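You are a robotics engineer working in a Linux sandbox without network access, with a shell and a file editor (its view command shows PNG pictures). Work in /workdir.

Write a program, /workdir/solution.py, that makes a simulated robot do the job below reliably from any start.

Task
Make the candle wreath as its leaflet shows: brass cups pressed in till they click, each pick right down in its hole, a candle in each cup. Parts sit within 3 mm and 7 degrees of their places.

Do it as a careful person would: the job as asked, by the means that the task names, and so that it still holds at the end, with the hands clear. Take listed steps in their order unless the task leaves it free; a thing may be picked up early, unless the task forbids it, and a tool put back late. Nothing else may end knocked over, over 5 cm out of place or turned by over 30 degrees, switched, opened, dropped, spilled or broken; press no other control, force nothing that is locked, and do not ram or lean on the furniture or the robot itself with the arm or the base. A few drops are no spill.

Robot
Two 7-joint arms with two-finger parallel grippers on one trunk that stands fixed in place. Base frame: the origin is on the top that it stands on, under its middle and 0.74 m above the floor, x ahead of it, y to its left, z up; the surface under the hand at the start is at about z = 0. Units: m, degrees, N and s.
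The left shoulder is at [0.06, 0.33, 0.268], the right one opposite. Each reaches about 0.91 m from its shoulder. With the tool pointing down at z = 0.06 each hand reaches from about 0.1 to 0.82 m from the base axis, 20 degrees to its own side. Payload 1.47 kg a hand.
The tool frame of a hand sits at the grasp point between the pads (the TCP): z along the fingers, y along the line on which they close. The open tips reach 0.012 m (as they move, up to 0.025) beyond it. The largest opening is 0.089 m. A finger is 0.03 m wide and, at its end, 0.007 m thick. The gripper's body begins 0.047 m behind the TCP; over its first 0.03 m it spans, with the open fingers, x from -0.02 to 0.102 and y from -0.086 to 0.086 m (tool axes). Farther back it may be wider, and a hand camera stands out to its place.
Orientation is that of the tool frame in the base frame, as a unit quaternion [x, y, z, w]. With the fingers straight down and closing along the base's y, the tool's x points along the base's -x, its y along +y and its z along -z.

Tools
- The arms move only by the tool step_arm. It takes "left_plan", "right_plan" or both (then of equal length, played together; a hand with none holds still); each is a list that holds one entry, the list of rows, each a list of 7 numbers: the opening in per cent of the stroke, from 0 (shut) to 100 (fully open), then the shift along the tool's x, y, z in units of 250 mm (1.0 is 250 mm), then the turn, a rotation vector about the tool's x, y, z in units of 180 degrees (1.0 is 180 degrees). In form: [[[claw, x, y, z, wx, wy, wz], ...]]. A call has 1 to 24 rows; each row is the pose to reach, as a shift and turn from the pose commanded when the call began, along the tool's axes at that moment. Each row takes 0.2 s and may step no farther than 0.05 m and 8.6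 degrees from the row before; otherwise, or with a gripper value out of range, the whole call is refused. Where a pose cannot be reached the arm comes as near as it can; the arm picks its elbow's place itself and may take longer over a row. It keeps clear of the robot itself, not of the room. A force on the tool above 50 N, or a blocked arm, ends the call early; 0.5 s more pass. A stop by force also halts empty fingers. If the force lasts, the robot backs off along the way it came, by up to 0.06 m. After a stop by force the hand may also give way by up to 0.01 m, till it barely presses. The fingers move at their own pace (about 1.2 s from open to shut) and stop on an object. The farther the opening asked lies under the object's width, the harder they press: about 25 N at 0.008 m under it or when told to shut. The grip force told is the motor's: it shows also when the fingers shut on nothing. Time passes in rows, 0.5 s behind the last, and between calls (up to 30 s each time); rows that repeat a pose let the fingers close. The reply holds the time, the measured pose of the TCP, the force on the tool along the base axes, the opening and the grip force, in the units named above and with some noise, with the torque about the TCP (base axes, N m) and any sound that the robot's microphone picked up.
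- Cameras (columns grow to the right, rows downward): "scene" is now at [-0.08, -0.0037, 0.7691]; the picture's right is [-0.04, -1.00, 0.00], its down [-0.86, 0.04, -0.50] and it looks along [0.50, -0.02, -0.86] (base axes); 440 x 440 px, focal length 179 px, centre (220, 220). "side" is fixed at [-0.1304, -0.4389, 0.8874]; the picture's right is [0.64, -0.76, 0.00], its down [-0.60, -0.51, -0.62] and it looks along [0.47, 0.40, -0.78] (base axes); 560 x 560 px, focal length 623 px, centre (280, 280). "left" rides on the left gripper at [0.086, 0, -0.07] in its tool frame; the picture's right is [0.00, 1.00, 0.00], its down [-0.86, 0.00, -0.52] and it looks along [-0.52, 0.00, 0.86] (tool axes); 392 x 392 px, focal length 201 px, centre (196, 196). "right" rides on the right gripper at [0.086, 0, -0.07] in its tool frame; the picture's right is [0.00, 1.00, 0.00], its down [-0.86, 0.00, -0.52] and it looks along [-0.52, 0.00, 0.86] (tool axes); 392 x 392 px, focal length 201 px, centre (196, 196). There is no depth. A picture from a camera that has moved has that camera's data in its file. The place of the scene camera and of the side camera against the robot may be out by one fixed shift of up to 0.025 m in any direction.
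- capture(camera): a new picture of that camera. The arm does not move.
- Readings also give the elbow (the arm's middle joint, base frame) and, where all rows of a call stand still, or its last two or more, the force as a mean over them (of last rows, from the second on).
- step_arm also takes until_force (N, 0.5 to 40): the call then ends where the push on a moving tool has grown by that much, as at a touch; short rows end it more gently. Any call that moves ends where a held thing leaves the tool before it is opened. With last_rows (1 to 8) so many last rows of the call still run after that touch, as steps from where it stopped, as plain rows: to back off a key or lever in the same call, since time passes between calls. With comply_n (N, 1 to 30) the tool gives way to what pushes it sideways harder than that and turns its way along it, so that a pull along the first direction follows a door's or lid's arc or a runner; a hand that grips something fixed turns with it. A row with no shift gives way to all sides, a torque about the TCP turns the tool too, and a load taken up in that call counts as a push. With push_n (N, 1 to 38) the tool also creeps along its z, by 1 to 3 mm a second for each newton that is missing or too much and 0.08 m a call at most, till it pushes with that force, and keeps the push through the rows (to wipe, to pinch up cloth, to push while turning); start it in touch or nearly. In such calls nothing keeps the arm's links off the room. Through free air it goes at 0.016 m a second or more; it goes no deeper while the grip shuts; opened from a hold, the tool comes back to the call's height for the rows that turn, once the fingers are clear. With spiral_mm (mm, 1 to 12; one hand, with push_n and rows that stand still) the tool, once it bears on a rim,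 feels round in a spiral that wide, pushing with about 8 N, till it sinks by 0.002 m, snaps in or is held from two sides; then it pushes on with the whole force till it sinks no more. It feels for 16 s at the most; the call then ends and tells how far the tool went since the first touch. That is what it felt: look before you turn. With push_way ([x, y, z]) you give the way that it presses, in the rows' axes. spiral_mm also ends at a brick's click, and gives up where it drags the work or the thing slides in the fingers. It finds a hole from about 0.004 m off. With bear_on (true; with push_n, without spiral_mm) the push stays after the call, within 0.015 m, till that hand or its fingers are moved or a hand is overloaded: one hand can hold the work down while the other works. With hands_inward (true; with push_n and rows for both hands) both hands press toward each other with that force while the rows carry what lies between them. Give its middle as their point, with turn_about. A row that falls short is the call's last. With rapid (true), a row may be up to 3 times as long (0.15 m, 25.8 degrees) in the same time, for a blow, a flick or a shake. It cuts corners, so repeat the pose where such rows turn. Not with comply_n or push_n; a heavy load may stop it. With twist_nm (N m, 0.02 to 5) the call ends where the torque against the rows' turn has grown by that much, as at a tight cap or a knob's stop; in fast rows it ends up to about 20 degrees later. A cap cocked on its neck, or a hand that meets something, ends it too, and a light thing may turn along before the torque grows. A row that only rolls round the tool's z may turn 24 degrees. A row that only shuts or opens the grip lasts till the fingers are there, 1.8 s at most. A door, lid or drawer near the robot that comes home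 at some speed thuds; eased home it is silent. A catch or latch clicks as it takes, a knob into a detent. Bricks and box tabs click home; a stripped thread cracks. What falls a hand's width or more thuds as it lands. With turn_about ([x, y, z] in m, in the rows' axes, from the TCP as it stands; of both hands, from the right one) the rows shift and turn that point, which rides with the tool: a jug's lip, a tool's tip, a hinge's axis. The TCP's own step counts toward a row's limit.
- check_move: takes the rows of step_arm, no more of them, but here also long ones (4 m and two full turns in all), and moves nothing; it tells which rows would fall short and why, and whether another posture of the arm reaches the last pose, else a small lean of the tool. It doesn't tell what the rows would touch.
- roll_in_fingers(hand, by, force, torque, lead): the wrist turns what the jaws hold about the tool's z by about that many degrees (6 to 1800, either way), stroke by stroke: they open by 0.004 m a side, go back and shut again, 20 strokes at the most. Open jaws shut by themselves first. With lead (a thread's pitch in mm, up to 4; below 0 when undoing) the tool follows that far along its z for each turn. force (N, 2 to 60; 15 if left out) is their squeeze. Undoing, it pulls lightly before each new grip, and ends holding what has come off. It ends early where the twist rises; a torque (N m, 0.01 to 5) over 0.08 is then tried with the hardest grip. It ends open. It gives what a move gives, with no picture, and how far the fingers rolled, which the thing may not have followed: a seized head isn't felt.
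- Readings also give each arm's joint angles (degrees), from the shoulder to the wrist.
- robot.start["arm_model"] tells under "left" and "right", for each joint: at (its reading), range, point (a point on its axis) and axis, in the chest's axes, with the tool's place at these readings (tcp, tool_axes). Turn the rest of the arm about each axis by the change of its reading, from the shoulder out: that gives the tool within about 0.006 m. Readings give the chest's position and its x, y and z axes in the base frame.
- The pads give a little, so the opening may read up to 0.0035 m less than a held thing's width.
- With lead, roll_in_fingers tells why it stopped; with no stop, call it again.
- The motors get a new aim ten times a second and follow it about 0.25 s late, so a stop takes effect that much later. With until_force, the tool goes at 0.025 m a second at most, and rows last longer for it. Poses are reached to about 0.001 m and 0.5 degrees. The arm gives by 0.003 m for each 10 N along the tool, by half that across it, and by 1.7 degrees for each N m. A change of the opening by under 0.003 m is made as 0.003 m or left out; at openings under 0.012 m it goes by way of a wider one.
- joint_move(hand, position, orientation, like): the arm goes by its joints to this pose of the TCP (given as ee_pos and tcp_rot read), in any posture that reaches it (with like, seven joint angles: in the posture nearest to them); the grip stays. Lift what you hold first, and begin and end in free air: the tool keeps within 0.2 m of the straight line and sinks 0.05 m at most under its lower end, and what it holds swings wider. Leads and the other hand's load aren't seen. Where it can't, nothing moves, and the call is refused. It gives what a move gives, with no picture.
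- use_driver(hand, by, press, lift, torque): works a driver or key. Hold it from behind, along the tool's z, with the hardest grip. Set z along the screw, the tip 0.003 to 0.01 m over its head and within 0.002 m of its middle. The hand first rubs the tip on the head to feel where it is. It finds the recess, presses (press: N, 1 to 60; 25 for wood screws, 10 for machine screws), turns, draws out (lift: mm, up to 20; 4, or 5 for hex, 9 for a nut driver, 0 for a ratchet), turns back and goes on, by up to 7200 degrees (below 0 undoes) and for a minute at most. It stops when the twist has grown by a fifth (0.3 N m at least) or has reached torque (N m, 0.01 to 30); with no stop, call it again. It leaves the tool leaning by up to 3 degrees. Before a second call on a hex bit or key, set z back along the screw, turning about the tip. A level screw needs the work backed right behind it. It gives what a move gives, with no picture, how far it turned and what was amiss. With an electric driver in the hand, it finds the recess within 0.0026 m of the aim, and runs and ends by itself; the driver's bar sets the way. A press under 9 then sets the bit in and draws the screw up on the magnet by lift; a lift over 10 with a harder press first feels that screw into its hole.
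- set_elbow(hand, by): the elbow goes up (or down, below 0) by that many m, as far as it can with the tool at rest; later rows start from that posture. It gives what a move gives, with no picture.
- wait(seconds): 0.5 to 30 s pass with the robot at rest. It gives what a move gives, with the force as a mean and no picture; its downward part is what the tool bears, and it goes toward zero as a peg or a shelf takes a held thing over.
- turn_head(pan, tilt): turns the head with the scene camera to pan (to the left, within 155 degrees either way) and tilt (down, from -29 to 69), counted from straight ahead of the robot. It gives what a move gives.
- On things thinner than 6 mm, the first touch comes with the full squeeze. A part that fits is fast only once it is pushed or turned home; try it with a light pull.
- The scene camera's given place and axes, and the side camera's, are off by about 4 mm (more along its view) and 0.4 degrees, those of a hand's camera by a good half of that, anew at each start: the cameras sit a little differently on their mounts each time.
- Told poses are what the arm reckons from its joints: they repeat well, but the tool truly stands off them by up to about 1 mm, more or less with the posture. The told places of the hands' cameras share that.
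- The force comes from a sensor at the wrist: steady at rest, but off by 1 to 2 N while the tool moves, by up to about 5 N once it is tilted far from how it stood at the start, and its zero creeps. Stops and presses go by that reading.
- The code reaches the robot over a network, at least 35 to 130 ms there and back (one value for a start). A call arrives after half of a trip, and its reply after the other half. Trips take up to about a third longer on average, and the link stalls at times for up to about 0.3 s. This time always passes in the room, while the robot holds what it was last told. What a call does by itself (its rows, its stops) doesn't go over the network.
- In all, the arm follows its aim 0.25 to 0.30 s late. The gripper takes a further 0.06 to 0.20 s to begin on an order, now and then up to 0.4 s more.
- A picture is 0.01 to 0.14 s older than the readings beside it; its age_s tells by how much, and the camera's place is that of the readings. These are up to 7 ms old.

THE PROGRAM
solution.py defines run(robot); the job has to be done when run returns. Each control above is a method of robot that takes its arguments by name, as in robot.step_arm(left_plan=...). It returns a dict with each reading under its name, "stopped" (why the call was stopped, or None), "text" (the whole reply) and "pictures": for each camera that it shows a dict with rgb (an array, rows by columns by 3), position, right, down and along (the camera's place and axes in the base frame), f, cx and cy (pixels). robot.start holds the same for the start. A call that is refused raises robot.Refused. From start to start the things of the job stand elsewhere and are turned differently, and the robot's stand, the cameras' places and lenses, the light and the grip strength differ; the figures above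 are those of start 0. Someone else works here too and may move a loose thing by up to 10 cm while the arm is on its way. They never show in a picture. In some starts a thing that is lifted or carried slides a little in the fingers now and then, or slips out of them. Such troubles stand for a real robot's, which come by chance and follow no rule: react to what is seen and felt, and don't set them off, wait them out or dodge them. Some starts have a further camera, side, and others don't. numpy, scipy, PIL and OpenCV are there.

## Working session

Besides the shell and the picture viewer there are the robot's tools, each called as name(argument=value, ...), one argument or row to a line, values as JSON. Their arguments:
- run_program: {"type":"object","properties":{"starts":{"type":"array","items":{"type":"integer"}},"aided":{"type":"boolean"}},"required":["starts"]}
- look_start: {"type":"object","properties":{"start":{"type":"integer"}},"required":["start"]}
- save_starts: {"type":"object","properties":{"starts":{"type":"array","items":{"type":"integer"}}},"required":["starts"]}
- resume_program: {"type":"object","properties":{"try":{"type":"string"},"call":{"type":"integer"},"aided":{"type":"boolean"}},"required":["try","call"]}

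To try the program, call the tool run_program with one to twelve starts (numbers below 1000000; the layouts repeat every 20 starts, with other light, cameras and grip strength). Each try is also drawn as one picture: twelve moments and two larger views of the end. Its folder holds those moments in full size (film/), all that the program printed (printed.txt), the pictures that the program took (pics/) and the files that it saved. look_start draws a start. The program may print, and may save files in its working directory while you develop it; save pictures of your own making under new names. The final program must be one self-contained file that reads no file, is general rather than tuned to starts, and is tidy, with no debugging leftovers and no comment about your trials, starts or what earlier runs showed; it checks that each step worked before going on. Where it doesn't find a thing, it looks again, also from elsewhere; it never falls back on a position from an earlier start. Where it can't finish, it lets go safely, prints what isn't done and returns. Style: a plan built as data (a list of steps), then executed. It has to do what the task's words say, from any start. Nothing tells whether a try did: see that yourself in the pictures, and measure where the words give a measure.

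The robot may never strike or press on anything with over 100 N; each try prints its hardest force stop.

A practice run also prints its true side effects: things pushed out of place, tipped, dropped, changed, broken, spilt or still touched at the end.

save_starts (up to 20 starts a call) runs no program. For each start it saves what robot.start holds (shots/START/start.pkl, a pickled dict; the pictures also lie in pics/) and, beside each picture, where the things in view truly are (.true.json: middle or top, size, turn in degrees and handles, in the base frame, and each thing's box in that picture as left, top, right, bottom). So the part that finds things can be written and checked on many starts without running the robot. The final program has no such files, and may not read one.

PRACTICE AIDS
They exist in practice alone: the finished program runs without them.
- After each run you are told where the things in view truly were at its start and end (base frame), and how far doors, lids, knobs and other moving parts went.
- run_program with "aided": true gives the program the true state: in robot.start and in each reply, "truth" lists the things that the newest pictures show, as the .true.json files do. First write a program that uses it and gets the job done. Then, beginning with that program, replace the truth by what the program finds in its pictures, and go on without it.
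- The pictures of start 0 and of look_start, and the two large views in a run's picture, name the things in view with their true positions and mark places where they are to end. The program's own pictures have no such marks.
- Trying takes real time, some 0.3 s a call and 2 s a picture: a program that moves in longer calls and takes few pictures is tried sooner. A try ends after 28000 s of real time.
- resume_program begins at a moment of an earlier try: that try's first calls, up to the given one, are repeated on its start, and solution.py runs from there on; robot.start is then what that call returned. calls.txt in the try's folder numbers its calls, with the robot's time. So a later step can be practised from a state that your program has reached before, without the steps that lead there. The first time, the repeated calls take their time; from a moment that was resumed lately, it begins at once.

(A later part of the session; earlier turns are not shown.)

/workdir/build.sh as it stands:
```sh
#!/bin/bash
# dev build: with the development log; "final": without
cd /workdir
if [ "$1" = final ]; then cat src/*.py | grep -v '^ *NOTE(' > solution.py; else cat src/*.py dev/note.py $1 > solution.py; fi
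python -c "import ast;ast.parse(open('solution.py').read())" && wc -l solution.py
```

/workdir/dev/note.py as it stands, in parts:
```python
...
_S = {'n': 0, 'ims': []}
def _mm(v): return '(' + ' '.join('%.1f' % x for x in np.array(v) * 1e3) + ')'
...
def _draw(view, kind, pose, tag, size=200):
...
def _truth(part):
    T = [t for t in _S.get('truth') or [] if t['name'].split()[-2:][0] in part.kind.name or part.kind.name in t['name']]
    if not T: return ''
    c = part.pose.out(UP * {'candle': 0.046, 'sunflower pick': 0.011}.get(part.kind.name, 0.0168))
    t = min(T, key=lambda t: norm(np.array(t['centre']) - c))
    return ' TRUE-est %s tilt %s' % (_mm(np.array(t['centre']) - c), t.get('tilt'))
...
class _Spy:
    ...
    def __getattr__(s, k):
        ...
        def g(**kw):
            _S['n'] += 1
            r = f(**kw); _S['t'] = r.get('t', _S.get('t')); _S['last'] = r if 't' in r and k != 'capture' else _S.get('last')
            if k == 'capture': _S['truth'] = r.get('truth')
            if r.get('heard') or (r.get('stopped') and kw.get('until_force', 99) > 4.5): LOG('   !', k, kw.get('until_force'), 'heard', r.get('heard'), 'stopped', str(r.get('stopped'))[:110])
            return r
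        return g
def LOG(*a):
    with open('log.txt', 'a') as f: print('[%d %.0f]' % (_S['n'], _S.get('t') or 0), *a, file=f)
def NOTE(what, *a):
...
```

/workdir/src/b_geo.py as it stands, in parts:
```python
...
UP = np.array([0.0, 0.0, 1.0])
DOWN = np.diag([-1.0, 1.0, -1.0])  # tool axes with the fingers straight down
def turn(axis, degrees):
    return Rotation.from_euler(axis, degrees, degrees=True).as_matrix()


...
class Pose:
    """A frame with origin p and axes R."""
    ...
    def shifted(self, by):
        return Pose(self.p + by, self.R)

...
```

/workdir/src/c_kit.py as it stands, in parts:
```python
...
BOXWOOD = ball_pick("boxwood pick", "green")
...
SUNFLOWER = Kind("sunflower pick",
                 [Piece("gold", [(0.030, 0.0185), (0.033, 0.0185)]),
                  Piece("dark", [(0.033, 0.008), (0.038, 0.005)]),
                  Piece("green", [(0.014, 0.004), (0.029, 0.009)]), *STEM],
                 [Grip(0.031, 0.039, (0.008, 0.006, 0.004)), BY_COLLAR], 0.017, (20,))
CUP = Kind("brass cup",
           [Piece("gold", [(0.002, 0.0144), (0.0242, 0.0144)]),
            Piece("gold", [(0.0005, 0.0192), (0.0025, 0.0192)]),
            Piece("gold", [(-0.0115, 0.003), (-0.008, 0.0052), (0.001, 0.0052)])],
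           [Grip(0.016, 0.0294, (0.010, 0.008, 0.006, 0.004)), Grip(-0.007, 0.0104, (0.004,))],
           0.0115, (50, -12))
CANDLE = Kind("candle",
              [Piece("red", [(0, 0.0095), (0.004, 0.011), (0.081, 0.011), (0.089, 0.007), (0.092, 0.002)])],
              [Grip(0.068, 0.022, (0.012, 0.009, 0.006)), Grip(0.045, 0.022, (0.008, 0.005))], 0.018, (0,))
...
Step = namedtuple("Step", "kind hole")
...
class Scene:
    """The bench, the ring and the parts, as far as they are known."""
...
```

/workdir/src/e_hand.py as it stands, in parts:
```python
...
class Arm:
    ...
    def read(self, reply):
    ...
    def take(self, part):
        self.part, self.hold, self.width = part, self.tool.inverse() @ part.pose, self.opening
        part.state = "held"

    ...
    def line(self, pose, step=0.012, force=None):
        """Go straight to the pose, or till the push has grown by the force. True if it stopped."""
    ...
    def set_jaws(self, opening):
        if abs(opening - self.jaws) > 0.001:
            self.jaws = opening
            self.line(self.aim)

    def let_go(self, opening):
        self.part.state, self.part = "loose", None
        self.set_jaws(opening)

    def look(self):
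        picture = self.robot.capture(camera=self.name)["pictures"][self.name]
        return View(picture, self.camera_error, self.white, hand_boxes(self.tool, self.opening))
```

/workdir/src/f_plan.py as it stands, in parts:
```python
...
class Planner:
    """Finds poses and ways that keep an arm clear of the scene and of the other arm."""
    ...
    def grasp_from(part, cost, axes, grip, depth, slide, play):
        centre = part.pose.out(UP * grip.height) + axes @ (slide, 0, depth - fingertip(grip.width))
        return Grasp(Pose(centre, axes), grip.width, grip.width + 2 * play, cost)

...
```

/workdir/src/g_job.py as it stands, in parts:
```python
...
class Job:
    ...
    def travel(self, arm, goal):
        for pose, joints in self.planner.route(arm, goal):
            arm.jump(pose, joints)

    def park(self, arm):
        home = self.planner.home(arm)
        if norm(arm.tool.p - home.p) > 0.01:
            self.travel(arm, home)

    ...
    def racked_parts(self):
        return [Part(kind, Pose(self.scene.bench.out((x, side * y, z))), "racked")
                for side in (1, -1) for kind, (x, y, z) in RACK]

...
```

```bash
cd /workdir; ls runs/006_start0 | head -20; head -c 14000 runs/006_start0/log.txt | cut -c1-170
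```

```text
calls.txt
film
film.png
fits0.png
fits1.png
fits2.png
log.txt
pics
printed.txt
solution.py
[36 63] examine brass cup (-51.5 -409.8 19.3) az-88 el-11.3 0.84 0.94
[42 72] examine brass cup (81.3 -410.2 13.7) az-90 el31.0 0.91 0.96
[49 85] examine brass cup (78.7 407.2 12.2) az131 el87.7 0.96 0.99
[49 85] == step 0 brass cup 2
[52 89] pick racked (-34.6 349.4 28.0) moved (0.4 -0.6 0.0) 0.98 0.98 
[55 94] grip left opening 0.0293 skew 6 lean 6 F [-0.3, 0.1, 0.3]
[58 104] hand moved (0.1 -0.1 -1.4) tilt 0.1 0.97 0.42 op 0.0293 
[58 104] seat (0.3 0.2)
[60 111] touch height 2.8 F [-0.2, -0.2, 0.3] True
[61 114]    ! step_arm 18 heard snap stopped stopped in row 12 (left hand): the force on the tool changed by as much as was asked; the commanded pose now l
[61 114] press height 0.8 F [1.1, 1.3, 0.4] True
[64 118] check loose (78.9 78.7 31.0) moved (0.1 0.0 -1.0) 0.96 0.97 
[64 118] == step 1 brass cup 6
[68 126] pick loose (78.9 406.4 12.3) moved (0.2 -0.9 0.1) 0.92 0.97 
[71 132] grip left opening 0.0293 skew 0 lean 2 F [-0.4, 0.1, 0.3]
[75 137] hand moved (-0.1 0.2 2.3) tilt 0.1 0.98 0.85 op 0.0293 
[75 137] seat (-0.4 -0.0)
[77 143] touch height 7.8 F [-0.3, 0.1, -0.7] True
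[80 147] touch height 7.9 F [-0.2, 0.4, -0.2] True
[83 151] touch height 8.3 F [-0.4, -0.3, 0.2] True
[86 156] touch height 9.1 F [-0.9, -0.6, -0.2] True
[89 160] touch height 7.5 F [2.2, 0.6, -0.2] True
[92 164] touch height 10.7 F [-0.3, 0.4, 0.5] True
[95 167] touch height 11.0 F [-0.1, -0.3, 0.1] True
[96 168] PRINT Step 2: the brass cup didn't find its hole.
[101 182] lay (-4.2 497.0 9.2) az-60 el50.1 off -2.7 lean 40 F [0.0, 0.0, -0.7]
[110 195] examine brass cup (-3.3 495.1 9.8) az-59 el42.6 0.90 0.95
[113 203] pick loose (-2.8 494.7 9.7) moved (0.5 -0.3 -0.1) 0.91 0.96 
[116 209] grip left opening 0.0293 skew 12 lean 36 F [-0.2, -0.2, -0.2]
[120 214] hand moved (0.6 0.5 2.7) tilt 0.3 0.97 0.77 op 0.0293 
[120 214] seat (0.2 0.0)
[122 220] touch height 7.8 F [-0.5, -0.3, -0.5] True
[125 226] touch height 0.0 F [-0.4, -0.6, -1.2] True
[126 228]    ! step_arm 18 heard snap stopped stopped in row 10 (left hand): the force on the tool changed by as much as was asked; the commanded pose now l
[126 228] press height -3.1 F [-3.5, -1.5, 0.9] True
[129 232] check loose (-78.2 78.5 31.9) moved (0.3 -0.1 -0.1) 0.96 0.95 
[129 232] == step 2 brass cup 10
[133 240] pick loose (-52.0 -410.3 19.2) moved (-0.4 -0.4 -0.2) 0.91 0.91 
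[136 246] grip right opening 0.0372 skew 84 lean 17 F [-1.4, 0.4, 1.1]
[136 246] PRINT Step 3: the fingers didn't close on the brass cup.
[147 260] examine brass cup (-52.5 -410.3 18.7) az-89 el-11.9 0.84 0.92
[150 268] pick loose (-52.4 -409.9 18.7) moved (0.1 0.4 -0.0) 0.88 0.89 
[153 274] grip right opening 0.0372 skew 90 lean 12 F [-1.0, 0.1, 1.2]
[153 274] PRINT Step 3: the fingers didn't close on the brass cup.
[164 288] examine brass cup (-52.8 -410.3 18.9) az-90 el-11.8 0.84 0.92
[167 296] pick loose (-53.0 -410.2 18.8) moved (-0.2 0.1 -0.0) 0.88 0.90 
[170 301] grip right opening 0.0377 skew 90 lean 12 F [-0.7, 0.2, 0.8]
[170 301] PRINT Step 3: the fingers didn't close on the brass cup.
[181 315] examine brass cup (-52.9 -410.3 18.6) az-89 el-12.4 0.83 0.92
[184 323] pick loose (-53.0 -410.2 18.5) moved (-0.1 0.2 -0.0) 0.92 0.91 
[187 329] grip right opening 0.0372 skew 84 lean 18 F [-1.1, 1.0, 1.2]
[187 329] PRINT Step 3: the fingers didn't close on the brass cup.
[198 343] examine brass cup (-53.4 -410.6 18.8) az-89 el-11.6 0.83 0.92
[201 351] pick loose (-53.4 -410.3 18.8) moved (0.0 0.4 -0.0) 0.88 0.90 
[204 356] grip right opening 0.0372 skew 90 lean 12 F [-0.9, 0.1, 1.1]
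[204 356] PRINT Step 3: the fingers didn't close on the brass cup.
[215 371] examine brass cup (-53.5 -410.3 18.8) az-88 el-11.9 0.83 0.93
[218 378] pick loose (-53.6 -410.3 18.8) moved (-0.1 0.0 -0.1) 0.88 0.88 
[221 384] grip right opening 0.0372 skew 90 lean 12 F [-1.1, 0.0, 1.2]
[221 384] PRINT Step 3: the fingers didn't close on the brass cup.
[232 399] examine brass cup (-54.3 -409.9 18.3) az-86 el-9.4 0.84 0.92
[235 406] pick loose (-54.3 -409.6 18.2) moved (0.1 0.3 -0.0) 0.90 0.90 
[238 412] grip right opening 0.0377 skew 84 lean 15 F [-0.9, 0.3, 1.1]
[238 412] PRINT Step 3: the fingers didn't close on the brass cup.
[249 427] examine brass cup (-54.1 -409.9 18.6) az-87 el-9.9 0.84 0.91
[252 434] pick loose (-54.4 -410.2 18.5) moved (-0.3 -0.2 -0.1) 0.90 0.90 
[255 440] grip right opening 0.0372 skew 84 lean 16 F [-1.4, 0.2, 1.1]
[255 440] PRINT Step 3: the fingers didn't close on the brass cup.
[266 454] examine brass cup (-54.3 -410.6 18.5) az-88 el-12.4 0.83 0.93
[266 454] == step 3 brass cup 14
[269 459] pick loose (81.5 -410.3 13.7) moved (0.2 -0.1 -0.1) 0.93 0.91 
[272 465] grip right opening 0.0288 skew 36 lean 23 F [-1.3, 0.3, 1.0]
[276 472] hand moved (0.4 -0.1 0.7) tilt 0.5 0.95 0.46 op 0.0288 
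[276 472] seat (-0.8 0.6)
[278 479] touch height 2.2 F [0.0, -1.7, 2.3] True
[279 482]    ! step_arm 18 heard snap stopped stopped in row 12 (right hand): the force on the tool changed by as much as was asked; the commanded pose now 
[279 482] press height -1.5 F [-0.3, -2.5, 1.6] True
[282 485] check loose (77.7 -77.9 32.9) moved (0.0 -0.1 0.9) 0.91 0.92 
[282 485] == step 4 boxwood pick 3
[286 491] pick racked (-103.7 209.8 28.0) moved (1.3 -0.2 0.0) 0.96 0.96  TRUE-est (-2.1 0.4 0.2) tilt 0
[289 497] grip left opening 0.0368 skew 12 lean 12 F [-0.5, 0.1, -0.1]
[292 501] hand moved (-0.1 -0.1 0.9) tilt 0.8 0.93 0.92 op 0.0368  TRUE-est (-2.7 0.4 1.0) tilt 0
[292 501] seat (1.6 0.3)
[294 510] touch height -0.9 F [-0.1, 0.3, 0.2] True
[297 514] check loose (43.2 103.3 31.3) moved (-0.1 -0.3 -0.7) 0.95 0.81  TRUE-est (-1.7 0.3 0.9) tilt 0
[297 514] == step 5 boxwood pick 7
[300 517] pick racked (-104.0 279.6 28.0) moved (0.9 -0.4 0.0) 0.96 0.94  TRUE-est (-1.8 0.7 0.2) tilt 0
[303 523] grip left opening 0.036 skew 18 lean 18 F [-0.6, 0.2, -0.3]
[306 527] hand moved (-0.4 -0.0 -1.2) tilt 1.0 0.92 0.05 op 0.036  TRUE-est (-2.2 -0.8 -1.7) tilt 0
[306 527] seat (0.8 -0.1)
[308 532] touch height 17.2 F [-0.7, 1.0, 0.3] True
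[311 536] touch height 19.1 F [-0.6, 0.3, 0.3] True
[314 542] touch height 1.4 F [-1.6, 0.8, 0.4] True
[317 546] check loose (-101.0 43.5 30.6) moved (-0.1 0.1 -1.4) 0.95 0.85  TRUE-est (-1.3 0.8 1.6) tilt 0
[317 546] == step 6 boxwood pick 11
[321 551] pick racked (-104.3 -210.3 28.0) moved (0.7 -0.3 0.0) 0.95 0.96  TRUE-est (-0.5 0.5 0.2) tilt 0
[324 557] grip right opening 0.0368 skew 18 lean 18 F [-0.7, 0.0, 0.6]
[327 561] hand moved (-0.6 0.2 -1.6) tilt 0.8 0.97 0.56 op 0.0368  TRUE-est (-0.2 -0.2 -1.7) tilt 0
[327 561] seat (-2.1 -0.5)
[329 569] touch height 1.7 F [-0.9, -0.2, 1.4] True
[332 573] check loose (-43.0 -102.3 31.7) moved (-0.0 -0.2 -0.3) 0.97 0.86  TRUE-est (-0.1 0.6 0.5) tilt 0
[332 573] == step 7 boxwood pick 15
[335 576] pick racked (-104.8 -280.4 28.0) moved (0.2 -0.4 0.0) 0.96 0.90  TRUE-est (0.1 0.6 0.2) tilt 0
[338 582] grip right opening 0.0368 skew 18 lean 18 F [-0.9, 0.1, 1.2]
[341 587] hand moved (-0.4 -0.1 -0.5) tilt 0.7 0.95 0.72 op 0.0368  TRUE-est (-0.4 0.6 -0.6) tilt 0
[341 587] seat (-0.1 -0.0)
[343 596] touch height 0.5 F [-0.1, -0.4, 1.3] True
[346 600] check loose (102.0 -42.2 31.6) moved (0.1 -0.1 -0.4) 0.97 0.87  TRUE-est (-0.2 0.8 0.6) tilt 0
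[346 600] == step 8 eucalyptus pick 1
[350 605] pick racked (-34.4 210.1 28.0) moved (0.6 0.1 0.0) 0.94 1.00  TRUE-est (-1.3 0.3 0.2) tilt 0
[353 611] grip left opening 0.0368 skew 0 lean 0 F [-0.7, 0.4, 0.0]
[356 615] hand moved (0.2 -0.1 0.1) tilt 0.7 0.97 0.85 op 0.0368  TRUE-est (-1.7 1.3 -0.0) tilt 0
[356 615] seat (1.3 0.3)
[358 624] touch height -0.1 F [-0.5, 0.3, 0.4] True
[361 627] check loose (103.3 43.1 33.0) moved (0.1 -0.1 1.0) 0.93 0.71  TRUE-est (-1.7 0.6 -0.8) tilt 0
[361 627] == step 9 eucalyptus pick 5
[364 631] pick racked (-35.0 280.0 28.0) moved (-0.0 -0.0 0.0) 0.94 0.99  TRUE-est (-0.9 0.4 0.2) tilt 0
[367 637] grip left opening 0.0368 skew 0 lean 0 F [-0.7, 0.2, -0.1]
[370 642] hand moved (0.2 0.1 -0.1) tilt 0.9 0.97 0.86 op 0.0368  TRUE-est (-2.0 -0.5 -0.1) tilt 0
[370 642] seat (0.0 0.0)
[372 650] touch height -0.1 F [-0.5, 0.3, 0.2] True
[375 654] check loose (-41.7 103.0 34.4) moved (0.1 -0.2 2.4) 0.95 0.72  TRUE-est (-0.8 0.4 -2.2) tilt 0
[375 654] == step 10 eucalyptus pick 9
[379 659] pick racked (-35.3 -210.2 28.0) moved (-0.3 -0.2 0.0) 0.92 1.00  TRUE-est (0.5 0.6 0.2) tilt 0
[382 665] grip right opening 0.0368 skew 0 lean 0 F [-0.9, 0.2, 0.6]
[386 670] hand moved (0.3 0.3 -0.6) tilt 1.8 0.93 0.49 op 0.0368  TRUE-est (1.1 0.9 -0.9) tilt 1
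[386 670] seat (-1.2 -0.3)
[388 675] touch height 16.5 F [-1.7, -0.1, 0.6] True
[391 682] touch height 0.5 F [-0.8, 0.2, 0.7] True
[394 686] check loose (-102.9 -42.1 33.7) moved (0.1 0.0 1.7) 0.92 0.69  TRUE-est (-0.3 0.3 -1.5) tilt 0
[394 686] == step 11 eucalyptus pick 13
[397 689] pick racked (-34.6 -280.2 28.0) moved (0.4 -0.2 0.0) 0.95 0.99  TRUE-est (-0.1 0.6 0.2) tilt 0
[400 695] grip right opening 0.0368 skew 6 lean 6 F [-0.9, 0.2, 0.8]
[403 698] hand moved (0.1 0.4 -1.2) tilt 0.8 0.96 0.91 op 0.0368  TRUE-est (-0.3 0.6 -1.1) tilt 0
[403 698] seat (-0.3 -0.3)
[405 706] touch height 1.3 F [0.0, 0.2, 0.9] True
[408 710] check loose (41.8 -102.3 33.1) moved (0.1 0.2 1.1) 0.92 0.78  TRUE-est (0.1 0.8 -0.9) tilt 0
[408 710] == step 12 sunflower pick 0
[412 715] pick racked (35.5 210.4 28.0) moved (0.5 0.4 -0.0) 0.91 0.97  TRUE-est (-1.3 0.1 0.0) tilt 0
[415 721] grip left opening 0.0388 skew 0 lean 0 F [-0.6, 0.1, 0.1]
[418 726] hand moved (0.2 0.4 -1.3) tilt 1.0 0.90 0.72 op 0.0388  TRUE-est (-1.3 -1.6 -1.6) tilt 1
[418 726] seat (1.4 0.9)
[420 735] touch height 1.7 F [-0.6, 0.2, 0.3] True
[423 739] check loose (111.6 0.9 34.2) moved (-0.0 -0.0 2.2) 0.91 0.65  TRUE-est (-0.9 -0.3 -2.2) tilt 0
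[423 739] == step 13 sunflower pick 8
[427 745] pick racked (35.1 -210.1 28.0) moved (0.1 -0.1 -0.0) 0.91 0.97  TRUE-est (0.0 0.7 0.0) tilt 0
[430 751] grip right opening 0.0388 skew 0 lean 0 F [-1.2, 0.2, 0.2]
[433 757] hand moved (0.3 0.3 -0.7) tilt 0.7 0.90 0.78 op 0.0379  TRUE-est (0.9 -0.2 0.5) tilt 1
[433 757] seat (-1.6 -0.9)
[435 766] touch height -0.6 F [-1.0, 0.2, 0.6] True
[438 769] check loose (-112.0 -0.0 33.2) moved (0.0 -0.1 1.2) 0.92 0.66  TRUE-est (0.7 1.3 -1.2) tilt 0
[438 769] == step 14 pompom pick 4
[442 776] pick racked (35.8 280.1 28.0) moved (0.8 0.1 0.0) 0.95 0.99  TRUE-est (-1.6 0.4 0.2) tilt 0
[445 782] grip left opening 0.0368 skew 0 lean 0 F [-0.4, 0.2, 0.0]
[448 786] hand moved (0.2 0.0 -2.7) tilt 0.5 0.96 0.91 op 0.036  TRUE-est (-1.8 -0.4 -0.5) tilt 0
[448 786] seat (1.6 1.0)
[450 793] touch height 16.4 F [-0.1, 0.8, 0.0] True
[453 796] touch height 18.6 F [-0.2, 0.4, 0.1] True
[456 800] touch height 16.1 F [-0.7, 0.4, -0.4] True
[459 803] touch height 18.6 F [-0.4, 0.4, 0.3] True
[462 807] touch height 16.6 F [-0.9, -1.0, 0.3] True
[465 811] touch height 18.5 F [-0.5, 0.3, 0.1] True
[468 814] touch height 17.7 F [-1.2, 0.3, 0.0] True
[469 815] PRINT Step 15: the pompom pick didn't find its hole.
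[470 818] Traceback (most recent call last):
  File "solution.py", line 1199, in execute
    self.attempt(number, part)
    ~~~~~~~~~~~~^^^^^^^^^^^^^^
  File "solution.py", line 1177, in attempt
    clicked = self.insert(arm, step)
  File "solution.py", line 1134, in insert
    raise Setback(f"the {part.kind.name} didn't find its hole")
<run_path>.Setback: the pompom pick didn't find its hole

During handling of the above exception, another exception occurred:

Traceback (most recent call last):
  File "solution.py", line 1285, in run
    try: _run(_Spy(robot))
         ~~~~^^^^^^^^^^^^^
  File "solution.py", line 1216, in run
    job.execute(number)
    ~~~~~~~~~~~^^^^^^^^
  File "solution.py", line 1202, in execute
    self.recover(part)
    ~~~~~~~~~~~~^^^^^^
  File "solution.py", line 1159, in recover
    return self.lay_down(arm)
           ~~~~~~~~~~~~~^^^^^
  File "solution.py", line 1084, in lay_down
    raise Setback(f"no place to lay the {part.kind.name}")
<run_path>.Setback: no place to lay the pompom pick
```

View /workdir/runs/006_start0/fits2.png

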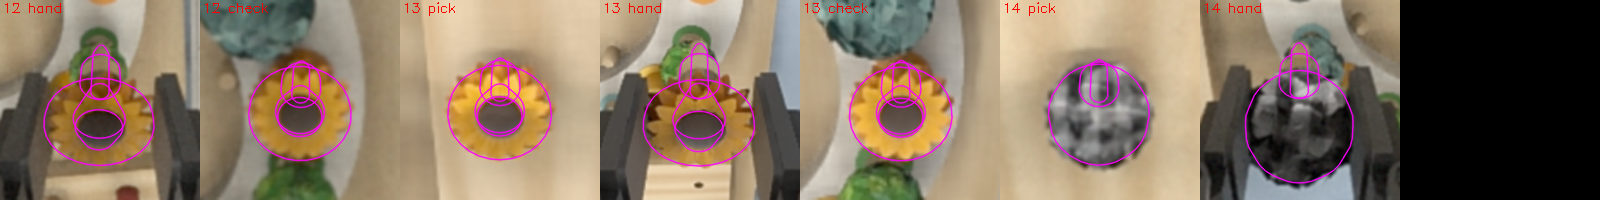

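```bash
cd /workdir; sed -n '58,62p;450,452p' runs/006_start0/calls.txt | cut -c1-400; cat > dev/ex4.py <<'E'
def _run(robot):
    job=Job(robot); NOTE('start',job)
    T=robot.start['truth']; c=[t['centre'] for t in T if t['name']=='red candle']; ys=sorted(t[1] for t in c)
    C=np.array([c[0][0]-0.105,(ys[0]+ys[-1])/2,0])
    job.scene=sc=Scene(Pose(C)); job.planner=P=Planner(sc,job.arms); sc.parts=job.racked_parts()
    for a in job.arms: job.park(a)
    arm=job.arms[0]; shown=False
    for idx,step in [(9,Step(CUP,6)),(0,Step(BOXWOOD,3)),(4,Step(SUNFLOWER,8)),(6,Step(CANDLE,6))]:
        part=sc.parts[idx]; g=part.kind.grips[0]; R=turn('z',180)@DOWN if idx!=6 else turn('z',90)@DOWN
        gr=P.grasp_from(part,0,R,g,g.depths[0],0,0.008); sink=part.kind.sink
        job.travel(arm,gr.tool.shifted(UP*0.07)); arm.set_jaws(gr.opening); arm.line(gr.tool); arm.set_jaws(0); arm.take(part)
        arm.line(arm.aim.shifted(UP*0.085),0.008)
        seat=sc.seat(step); tool=Pose(seat.p-R@arm.hold.p,R)
        job.travel(arm,tool.shifted(UP*0.085)); LOG('==',part.kind.name)
        for ax in (0,1):
          for d in (-2.25,-1.5,-0.75,0,0.75,1.5,2.25):
            aim=tool.shifted(R[:,ax]*d*1e-3)
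            arm.line(aim.shifted(UP*(sink+0.004)),0.03); e0=arm.tool.p-arm.aim.p
            st=arm.line(aim.shifted(UP*(sink-0.007)),0.0012,force=4)
            if st and not shown: LOG(_S['last']['stopped']); shown=True
            LOG('xy'[ax],d,'before',_mm(e0),'at',_mm(R.T@(arm.tool.p-tool.p)),'stop',st,'F',_S['last']['left_ft_force'])
            if not st: arm.line(arm.aim.shifted(UP*0.011),0.03)
        for off in ((2.5,0),(0,-2.5),(-3,1.5)):
            aim=tool.shifted(R[:,:2]@off*1e-3)
            job.travel(arm,aim.shifted(UP*(sink+0.03))); arm.line(aim.shifted(UP*(sink+0.002)),0.03); t0=_S['t']
            r=robot.step_arm(left_plan=[[[0,0,0,0,0,0,0]]*2],push_n=7,spiral_mm=5); arm.read(r); arm.aim=arm.tool
            LOG('spiral',off,'dt %.1f'%(_S['t']-t0),'at',_mm(R.T@(arm.tool.p-tool.p)),'F',r['left_ft_force'],' | '.join(l for l in r['text'].split('\n') if not l.startswith(('left_','right_','chest','head','t:')))[:400])
            if 'snap' in str(r.get('heard')): break
            if off[0]!=-3:
                arm.line(arm.aim.shifted(UP*0.03),0.008); v=arm.look(); LOG('   ',_truth(part)); _draw(v,part.kind,part.pose,'sp')
        if part.kind is CUP: arm.line(arm.aim.shifted(UP*-0.012),0.001,force=18)
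        arm.let_go(arm.width+0.009); arm.line(arm.aim.shifted(UP*0.08),0.008); part.pose=seat
E
sed -i 's/^        return r$/        return r/' dev/note.py; ./build.sh dev/ex4.py
```

```text
58 103.9 s capture
59 107.4 s step_arm
60 111.0 s step_arm
61 113.9 s step_arm
62 115.2 s step_arm
450 792.9 s step_arm
451 793.7 s step_arm
452 794.7 s step_arm
1320 solution.py
```

run_program(
  starts=[9,16],
  aided=true,
)

```text
start 9: the program ran to its end; ended at 422 s after 212 calls; force stops 0; side effects: none; picture: runs/007_start9/film.png
truly, at the start (base frame, m): red candle middle [0.485, -0.345, 0.055], turned -90.0 degrees; boxwood pick middle [0.275, -0.345, 0.045], turned -90.0 degrees; sunflower pick middle [0.415, -0.275, 0.039], turned -90.0 degrees; eucalyptus pick middle [0.345, -0.345, 0.045], turned -90.0 degrees; red candle middle [0.485, -0.275, 0.055], turned -90.0 degrees; boxwood pick middle [0.275, -0.275, 0.045], turned -90.0 degrees; check pompom pick middle [0.415, -0.345, 0.045], turned -90.0 degrees; eucalyptus pick middle [0.345, -0.275, 0.045], turned -90.0 degrees; red candle middle [0.485, 0.215, 0.055], turned -90.0 degrees; boxwood pick middle [0.275, 0.215, 0.045], turned -90.0 degrees; sunflower pick middle [0.415, 0.145, 0.039], turned -90.0 degrees; eucalyptus pick middle [0.345, 0.215, 0.045], turned -90.0 degrees; red candle middle [0.485, 0.145, 0.055], turned -90.0 degrees; boxwood pick middle [0.275, 0.145, 0.045], turned -90.0 degrees; check pompom pick middle [0.415, 0.215, 0.045], turned -90.0 degrees; eucalyptus pick middle [0.345, 0.145, 0.045], turned -90.0 degrees
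truly, at the end (base frame, m): red candle middle [0.485, -0.345, 0.055], turned -90.0 degrees; boxwood pick middle [0.275, -0.345, 0.045], turned -90.0 degrees; sunflower pick middle [0.415, -0.275, 0.039], turned -90.0 degrees; eucalyptus pick middle [0.345, -0.345, 0.045], turned -90.0 degrees; red candle middle [0.485, -0.275, 0.055], turned -90.0 degrees; boxwood pick middle [0.275, -0.275, 0.045], turned -90.0 degrees; check pompom pick middle [0.415, -0.345, 0.045], turned -90.0 degrees; eucalyptus pick middle [0.345, -0.275, 0.045], turned -90.0 degrees; red candle middle [0.485, 0.215, 0.055], turned -90.0 degrees; boxwood pick middle [0.275, 0.215, 0.045], turned -90.0 degrees; sunflower pick middle [0.268, -0.067, 0.043], turned -90.0 degrees; eucalyptus pick middle [0.345, 0.215, 0.045], turned -90.0 degrees; red candle middle [0.299, 0.013, 0.085], turned -90.0 degrees; boxwood pick middle [0.42, 0.039, 0.049], turned -90.0 degrees; check pompom pick middle [0.415, 0.215, 0.045], turned -90.0 degrees; eucalyptus pick middle [0.345, 0.145, 0.045], turned -90.0 degrees

start 16: the program ran to its end; ended at 429 s after 225 calls; force stops 0; side effects: none; picture: runs/007_start16/film.png
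truly, at the start (base frame, m): red candle middle [0.485, -0.345, 0.055], turned -90.0 degrees; boxwood pick middle [0.275, -0.345, 0.045], turned -90.0 degrees; sunflower pick middle [0.415, -0.275, 0.039], turned -90.0 degrees; eucalyptus pick middle [0.345, -0.345, 0.045], turned -90.0 degrees; red candle middle [0.485, -0.275, 0.055], turned -90.0 degrees; boxwood pick middle [0.275, -0.275, 0.045], turned -90.0 degrees; check pompom pick middle [0.415, -0.345, 0.045], turned -90.0 degrees; eucalyptus pick middle [0.345, -0.275, 0.045], turned -90.0 degrees; red candle middle [0.485, 0.215, 0.055], turned -90.0 degrees; boxwood pick middle [0.275, 0.215, 0.045], turned -90.0 degrees; sunflower pick middle [0.415, 0.145, 0.039], turned -90.0 degrees; eucalyptus pick middle [0.345, 0.215, 0.045], turned -90.0 degrees; red candle middle [0.485, 0.145, 0.055], turned -90.0 degrees; boxwood pick middle [0.275, 0.145, 0.045], turned -90.0 degrees; check pompom pick middle [0.415, 0.215, 0.045], turned -90.0 degrees; eucalyptus pick middle [0.345, 0.145, 0.045], turned -90.0 degrees
truly, at the end (base frame, m): red candle middle [0.485, -0.345, 0.055], turned -90.0 degrees; boxwood pick middle [0.275, -0.345, 0.045], turned -90.0 degrees; sunflower pick middle [0.415, -0.275, 0.039], turned -90.0 degrees; eucalyptus pick middle [0.345, -0.345, 0.045], turned -90.0 degrees; red candle middle [0.485, -0.275, 0.055], turned -90.0 degrees; boxwood pick middle [0.275, -0.275, 0.045], turned -90.0 degrees; check pompom pick middle [0.415, -0.345, 0.045], turned -90.0 degrees; eucalyptus pick middle [0.345, -0.275, 0.045], turned -90.0 degrees; red candle middle [0.485, 0.215, 0.055], turned -90.0 degrees; boxwood pick middle [0.275, 0.215, 0.045], turned -90.0 degrees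; sunflower pick middle [0.251, -0.064, 0.044], turned -91.0 degrees; eucalyptus pick middle [0.345, 0.215, 0.045], turned -90.0 degrees; red candle middle [0.301, 0.014, 0.085], turned -79.0 degrees; boxwood pick middle [0.421, 0.039, 0.049], turned -90.0 degrees; check pompom pick middle [0.415, 0.215, 0.045], turned -90.0 degrees; eucalyptus pick middle [0.345, 0.145, 0.045], turned -90.0 degrees
```

```bash
cd /workdir; ls; ls runs; cat runs/007_start9/log.txt | head -150
```

```text
build.sh
dev
pics
runs
shots
solution.py
src
start0
v
002_start0
003_start0
004_start1
004_start12
004_start18
004_start2
004_start6
004_start7
004_start8
005_start0
006_start0
007_start16
007_start9
[8 18] == brass cup
[10 23] x -2.25 before (0.0 0.9 0.4) at (-2.3 -0.1 -3.9) stop False F [1.5, 1.2, -0.8]
[13 27] x -1.5 before (0.4 -0.2 0.1) at (-1.6 -0.2 -4.5) stop False F [0.2, 0.2, -0.6]
[16 31] stopped in row 9 (left hand): the force on the tool changed by as much as was asked; the commanded pose now lies on the row's line, as far along as the tool got
[16 31] x -0.75 before (0.2 0.2 -0.4) at (-0.6 0.0 -8.9) stop True F [0.0, 0.1, -1.1]
[18 34] x 0 before (0.2 0.3 -0.3) at (-0.5 0.0 -3.9) stop False F [0.0, 0.0, -1.1]
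[21 38] x 0.75 before (-0.2 0.4 -0.2) at (0.3 -0.1 -9.0) stop True F [0.1, 0.4, -0.3]
[23 41] x 1.5 before (-0.4 0.9 -0.1) at (1.5 0.0 -10.6) stop True F [0.2, 0.3, -0.6]
[25 44] x 2.25 before (0.1 -0.0 0.0) at (2.6 0.0 -9.4) stop True F [-0.3, 0.8, 0.2]
[27 47] y -2.25 before (-0.0 0.0 0.1) at (0.5 -1.6 -9.3) stop True F [0.4, -2.2, 0.0]
[29 50] y -1.5 before (-0.8 1.2 -0.8) at (0.3 -1.5 -9.0) stop True F [0.7, -2.2, 0.2]
[31 54] y -0.75 before (-1.3 1.2 -0.3) at (-0.9 -1.6 -6.5) stop True F [0.2, -0.4, -1.0]
[33 57] y 0 before (-0.3 0.4 0.8) at (-0.0 -0.5 -9.1) stop True F [-0.2, 0.4, -0.3]
[35 60] y 0.75 before (0.2 -0.8 0.1) at (0.1 1.1 -10.1) stop True F [0.5, 0.0, -1.0]
[37 62] y 1.5 before (0.1 -0.2 0.2) at (-0.0 1.6 -10.1) stop True F [0.2, 0.7, -0.3]
[39 65] y 2.25 before (-0.1 0.0 -0.1) at (0.4 2.1 -10.9) stop True F [0.8, 0.8, -0.4]
[42 76]    ! step_arm None heard None stopped stopped in row 2 (left hand): it sank and bears again, or is held from two sides; the commanded pose is now th
[42 76] spiral (2.5, 0) dt 8.7 at (-0.2 -2.9 -1.3) F [0.6, -0.8, 0.1] left joints allow a turn about the tool's z of: [230.0, -120.0] | the left tool went since the first touch: [-0.0025, 0.0028, 0.0001] | stopped in row 2 (left hand): it sank and bears again, or is held from two sides; the commanded pose is now the measured one
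[44 77]     
[47 97] spiral (0, -2.5) dt 18.0 at (3.7 -1.5 -0.3) F [-2.5, 1.7, 3.6] left joints allow a turn about the tool's z of: [230.0, -120.0] | the left tool went since the first touch: [0.0033, -0.0004, -0.0002]
[49 99]     
[52 110]    ! step_arm None heard None stopped stopped in row 2 (left hand): it sank and bears again, or is held from two sides; the commanded pose is now th
[52 110] spiral (-3, 1.5) dt 9.4 at (2.2 -1.3 -0.3) F [-0.3, 0.5, 1.2] left joints allow a turn about the tool's z of: [230.0, -120.0] | the left tool went since the first touch: [0.0048, 0.0037, -0.0108] | stopped in row 2 (left hand): it sank and bears again, or is held from two sides; the commanded pose is now the measured one
[53 112]    ! step_arm 18 heard snap stopped stopped in row 9 (left hand): the force on the tool changed by as much as was asked; the commanded pose now li
[61 126] == boxwood pick
[63 130] x -2.25 before (0.2 0.0 0.1) at (-1.6 0.3 -17.9) stop True F [0.2, 0.4, 0.3]
[65 132] x -1.5 before (-0.3 0.8 -0.3) at (-1.6 -0.1 -17.9) stop True F [0.1, 0.1, -0.2]
[67 135] x -0.75 before (-1.2 0.1 -0.0) at (-1.4 0.4 -18.0) stop True F [0.2, 0.3, 0.5]
[69 138] x 0 before (-0.1 0.8 -0.0) at (0.5 0.1 -15.8) stop True F [1.9, 0.4, -1.1]
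[71 141] x 0.75 before (-0.9 0.6 -0.3) at (0.9 -0.0 -10.9) stop False F [2.7, -0.4, 0.8]
[74 145] x 1.5 before (-0.3 0.7 -0.1) at (0.7 -0.9 -9.6) stop False F [-2.2, 0.8, 0.0]
[77 149] x 2.25 before (-0.4 0.7 0.2) at (1.0 -0.9 -15.6) stop True F [-0.2, 0.5, -0.2]
[79 153] y -2.25 before (0.3 0.1 0.4) at (0.4 -1.5 -10.8) stop False F [-0.3, -2.0, 0.1]
[82 156] y -1.5 before (0.9 -0.8 0.4) at (0.7 -1.4 -15.9) stop True F [-0.5, -0.1, -0.1]
[84 160] y -0.75 before (-0.4 -0.5 -0.3) at (-0.2 -0.7 -9.8) stop False F [0.3, 0.1, 0.1]
[87 163] y 0 before (0.5 0.3 -0.1) at (0.5 0.2 -16.4) stop True F [0.3, 0.7, -0.1]
[89 166] y 0.75 before (-0.4 -0.2 0.1) at (0.3 0.3 -16.8) stop True F [0.0, 0.5, 0.1]
[91 168] y 1.5 before (-0.9 -0.3 0.1) at (-0.4 2.8 -17.9) stop True F [0.1, 0.2, 0.3]
[93 171] y 2.25 before (-0.5 0.8 -0.1) at (-0.2 1.8 -17.9) stop True F [0.3, 0.0, 0.4]
[96 178]    ! step_arm None heard None stopped stopped in row 2 (left hand): it sank and bears again, or is held from two sides; the commanded pose is now th
[96 178] spiral (2.5, 0) dt 5.4 at (0.1 -1.5 0.0) F [0.0, 0.4, 0.5] left joints allow a turn about the tool's z of: [220.0, -140.0] | the left tool went since the first touch: [-0.003, 0.0024, -0.0179] | stopped in row 2 (left hand): it sank and bears again, or is held from two sides; the commanded pose is now the measured one
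[98 180]      TRUE-est (0.8 -0.2 0.4) tilt 0
[101 200] spiral (0, -2.5) dt 18.4 at (1.9 -1.4 0.2) F [1.8, -1.7, 1.3] left joints allow a turn about the tool's z of: [250.0, -140.0] | the left tool went since the first touch: [0.0023, -0.0004, 0.0]
[103 201]      TRUE-est (-0.6 0.3 0.4) tilt 4
[106 212]    ! step_arm None heard None stopped stopped in row 2 (left hand): it sank and bears again, or is held from two sides; the commanded pose is now th
[106 212] spiral (-3, 1.5) dt 9.3 at (0.9 -2.4 0.2) F [0.2, -0.3, 0.3] left joints allow a turn about the tool's z of: [220.0, -140.0] | the left tool went since the first touch: [0.0034, 0.0043, -0.0176] | stopped in row 2 (left hand): it sank and bears again, or is held from two sides; the commanded pose is now the measured one
[114 229] == sunflower pick
[116 233] x -2.25 before (0.6 0.2 0.6) at (-1.6 0.1 -10.4) stop False F [0.2, 0.2, -0.3]
[119 237] x -1.5 before (0.5 0.2 0.2) at (-0.7 -0.3 -10.6) stop False F [0.2, 0.2, -0.2]
[122 241] x -0.75 before (0.9 -0.1 -0.1) at (-0.5 0.0 -15.8) stop True F [0.2, 0.3, -0.1]
[124 244] x 0 before (0.3 0.1 0.2) at (-0.4 0.2 -16.0) stop True F [-0.3, 0.4, 0.6]
[126 247] x 0.75 before (0.8 0.3 -0.0) at (0.6 0.4 -16.3) stop True F [-0.1, 0.8, 0.1]
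[128 249] x 1.5 before (0.4 0.9 0.1) at (2.2 -0.1 -17.7) stop True F [0.5, 0.2, 0.1]
[130 252] x 2.25 before (-0.0 -0.0 -0.2) at (2.7 0.1 -17.8) stop True F [0.2, -0.1, -0.2]
[132 255] y -2.25 before (-0.5 0.3 -0.0) at (-0.3 -2.5 -17.7) stop True F [-0.2, -1.1, 0.2]
[134 258] y -1.5 before (-0.1 -0.0 0.1) at (-0.6 -0.9 -11.0) stop False F [-0.1, -2.2, 0.7]
[137 262] y -0.75 before (0.2 0.5 -0.3) at (-0.2 -0.6 -9.7) stop False F [0.2, 0.2, 0.0]
[140 266] y 0 before (-0.4 0.6 -0.5) at (-0.4 -0.2 -10.5) stop False F [0.1, 0.0, -0.5]
[143 270] y 0.75 before (-0.5 0.2 -0.5) at (-0.1 0.4 -15.9) stop True F [-0.3, 0.2, 0.0]
[145 273] y 1.5 before (0.2 -0.1 -0.0) at (0.1 2.0 -17.6) stop True F [0.1, 0.0, 0.0]
[147 275] y 2.25 before (0.1 0.1 -0.2) at (0.1 2.3 -17.9) stop True F [0.6, 0.3, 0.4]
[150 283]    ! step_arm None heard None stopped stopped in row 2 (left hand): it sank and bears again, or is held from two sides; the commanded pose is now th
[150 283] spiral (2.5, 0) dt 5.7 at (0.8 -1.1 -0.1) F [0.1, 0.5, 0.4] left joints allow a turn about the tool's z of: [240.0, -120.0] | the left tool went since the first touch: [-0.002, 0.0026, -0.0178] | stopped in row 2 (left hand): it sank and bears again, or is held from two sides; the commanded pose is now the measured one
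[152 284]      TRUE-est (-0.3 -0.5 0.1) tilt 2
[155 305] spiral (0, -2.5) dt 18.6 at (-1.4 1.1 0.6) F [2.8, 8.9, 7.0] left joints allow a turn about the tool's z of: [280.0, -110.0] | the left tool went since the first touch: [-0.0015, -0.0024, -0.0004]
[157 306]      TRUE-est (1.8 0.4 0.6) tilt 3
[160 327] spiral (-3, 1.5) dt 19.0 at (-1.5 2.9 1.2) F [1.3, 2.7, 3.0] left joints allow a turn about the tool's z of: [280.0, -110.0] | the left tool went since the first touch: [0.0012, -0.0005, -0.0006]
[168 344] == candle
[170 348] x -2.25 before (0.2 0.5 -0.0) at (-2.4 -0.6 -18.0) stop True F [-0.2, -0.2, 0.2]
[172 351] x -1.5 before (-0.8 0.0 0.2) at (-0.9 0.6 -18.1) stop True F [-0.1, 0.4, 0.2]
[174 353] x -0.75 before (0.3 0.6 -0.1) at (-0.8 0.4 -18.2) stop True F [-0.2, 0.0, 0.3]
[176 356] x 0 before (0.6 0.1 -0.5) at (-0.1 -0.3 -17.8) stop True F [0.0, -0.3, 0.4]
[178 359] x 0.75 before (0.2 0.6 -0.3) at (0.9 0.7 -15.6) stop True F [-1.9, 0.2, 0.4]
[180 362] x 1.5 before (0.6 0.8 -1.7) at (1.2 -0.7 -18.0) stop True F [-0.1, 0.1, -0.2]
[182 365] x 2.25 before (-0.6 -0.0 0.1) at (2.7 -0.0 -18.0) stop True F [0.1, 0.2, 0.7]
[184 368] y -2.25 before (-0.4 0.4 -0.0) at (-0.3 -2.0 -17.8) stop True F [-0.7, 0.5, 0.5]
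[186 371] y -1.5 before (0.5 0.2 -0.2) at (-0.5 -1.5 -18.1) stop True F [-0.1, 0.6, 0.4]
[188 374] y -0.75 before (-0.6 -0.6 -0.2) at (0.6 -0.5 -18.0) stop True F [-0.4, 0.2, 0.5]
[190 376] y 0 before (0.2 0.9 -0.2) at (-0.3 -0.5 -17.9) stop True F [-0.3, 0.3, 0.2]
[192 379] y 0.75 before (-0.3 0.6 0.4) at (0.7 1.7 -14.1) stop True F [-0.7, -1.0, -0.8]
[194 382] y 1.5 before (0.5 1.0 0.3) at (-0.2 0.9 -18.0) stop True F [-0.3, 0.4, 0.2]
[196 386] y 2.25 before (-0.2 1.0 -0.7) at (0.3 2.3 -11.7) stop False F [-0.6, -2.6, 0.4]
[200 396]    ! step_arm None heard None stopped stopped in row 2 (left hand): it sank and bears again, or is held from two sides; the commanded pose is now th
[200 396] spiral (2.5, 0) dt 6.6 at (1.2 2.9 0.0) F [-0.4, 0.3, 0.1] left joints allow a turn about the tool's z of: [140.0, -210.0] | the left tool went since the first touch: [-0.003, 0.0017, -0.0179] | stopped in row 2 (left hand): it sank and bears again, or is held from two sides; the commanded pose is now the measured one
[202 398]      TRUE-est (0.7 -0.2 -0.2) tilt 0
[205 407]    ! step_arm None heard None stopped stopped in row 2 (left hand): it sank and bears again, or is held from two sides; the commanded pose is now th
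[205 407] spiral (0, -2.5) dt 7.9 at (0.5 2.6 -0.1) F [-0.1, 0.2, 0.2] left joints allow a turn about the tool's z of: [130.0, -210.0] | the left tool went since the first touch: [-0.0055, -0.0002, -0.018] | stopped in row 2 (left hand): it sank and bears again, or is held from two sides; the commanded pose is now the measured one
[207 409]      TRUE-est (0.1 -0.3 -0.1) tilt 0
[210 418]    ! step_arm None heard None stopped stopped in row 2 (left hand): it sank and bears again, or is held from two sides; the commanded pose is now th
[210 418] spiral (-3, 1.5) dt 7.4 at (1.2 2.6 -0.1) F [-0.2, 0.6, 0.3] left joints allow a turn about the tool's z of: [140.0, -210.0] | the left tool went since the first touch: [-0.0012, -0.0038, -0.0178] | stopped in row 2 (left hand): it sank and bears again, or is held from two sides; the commanded pose is now the measured one
```

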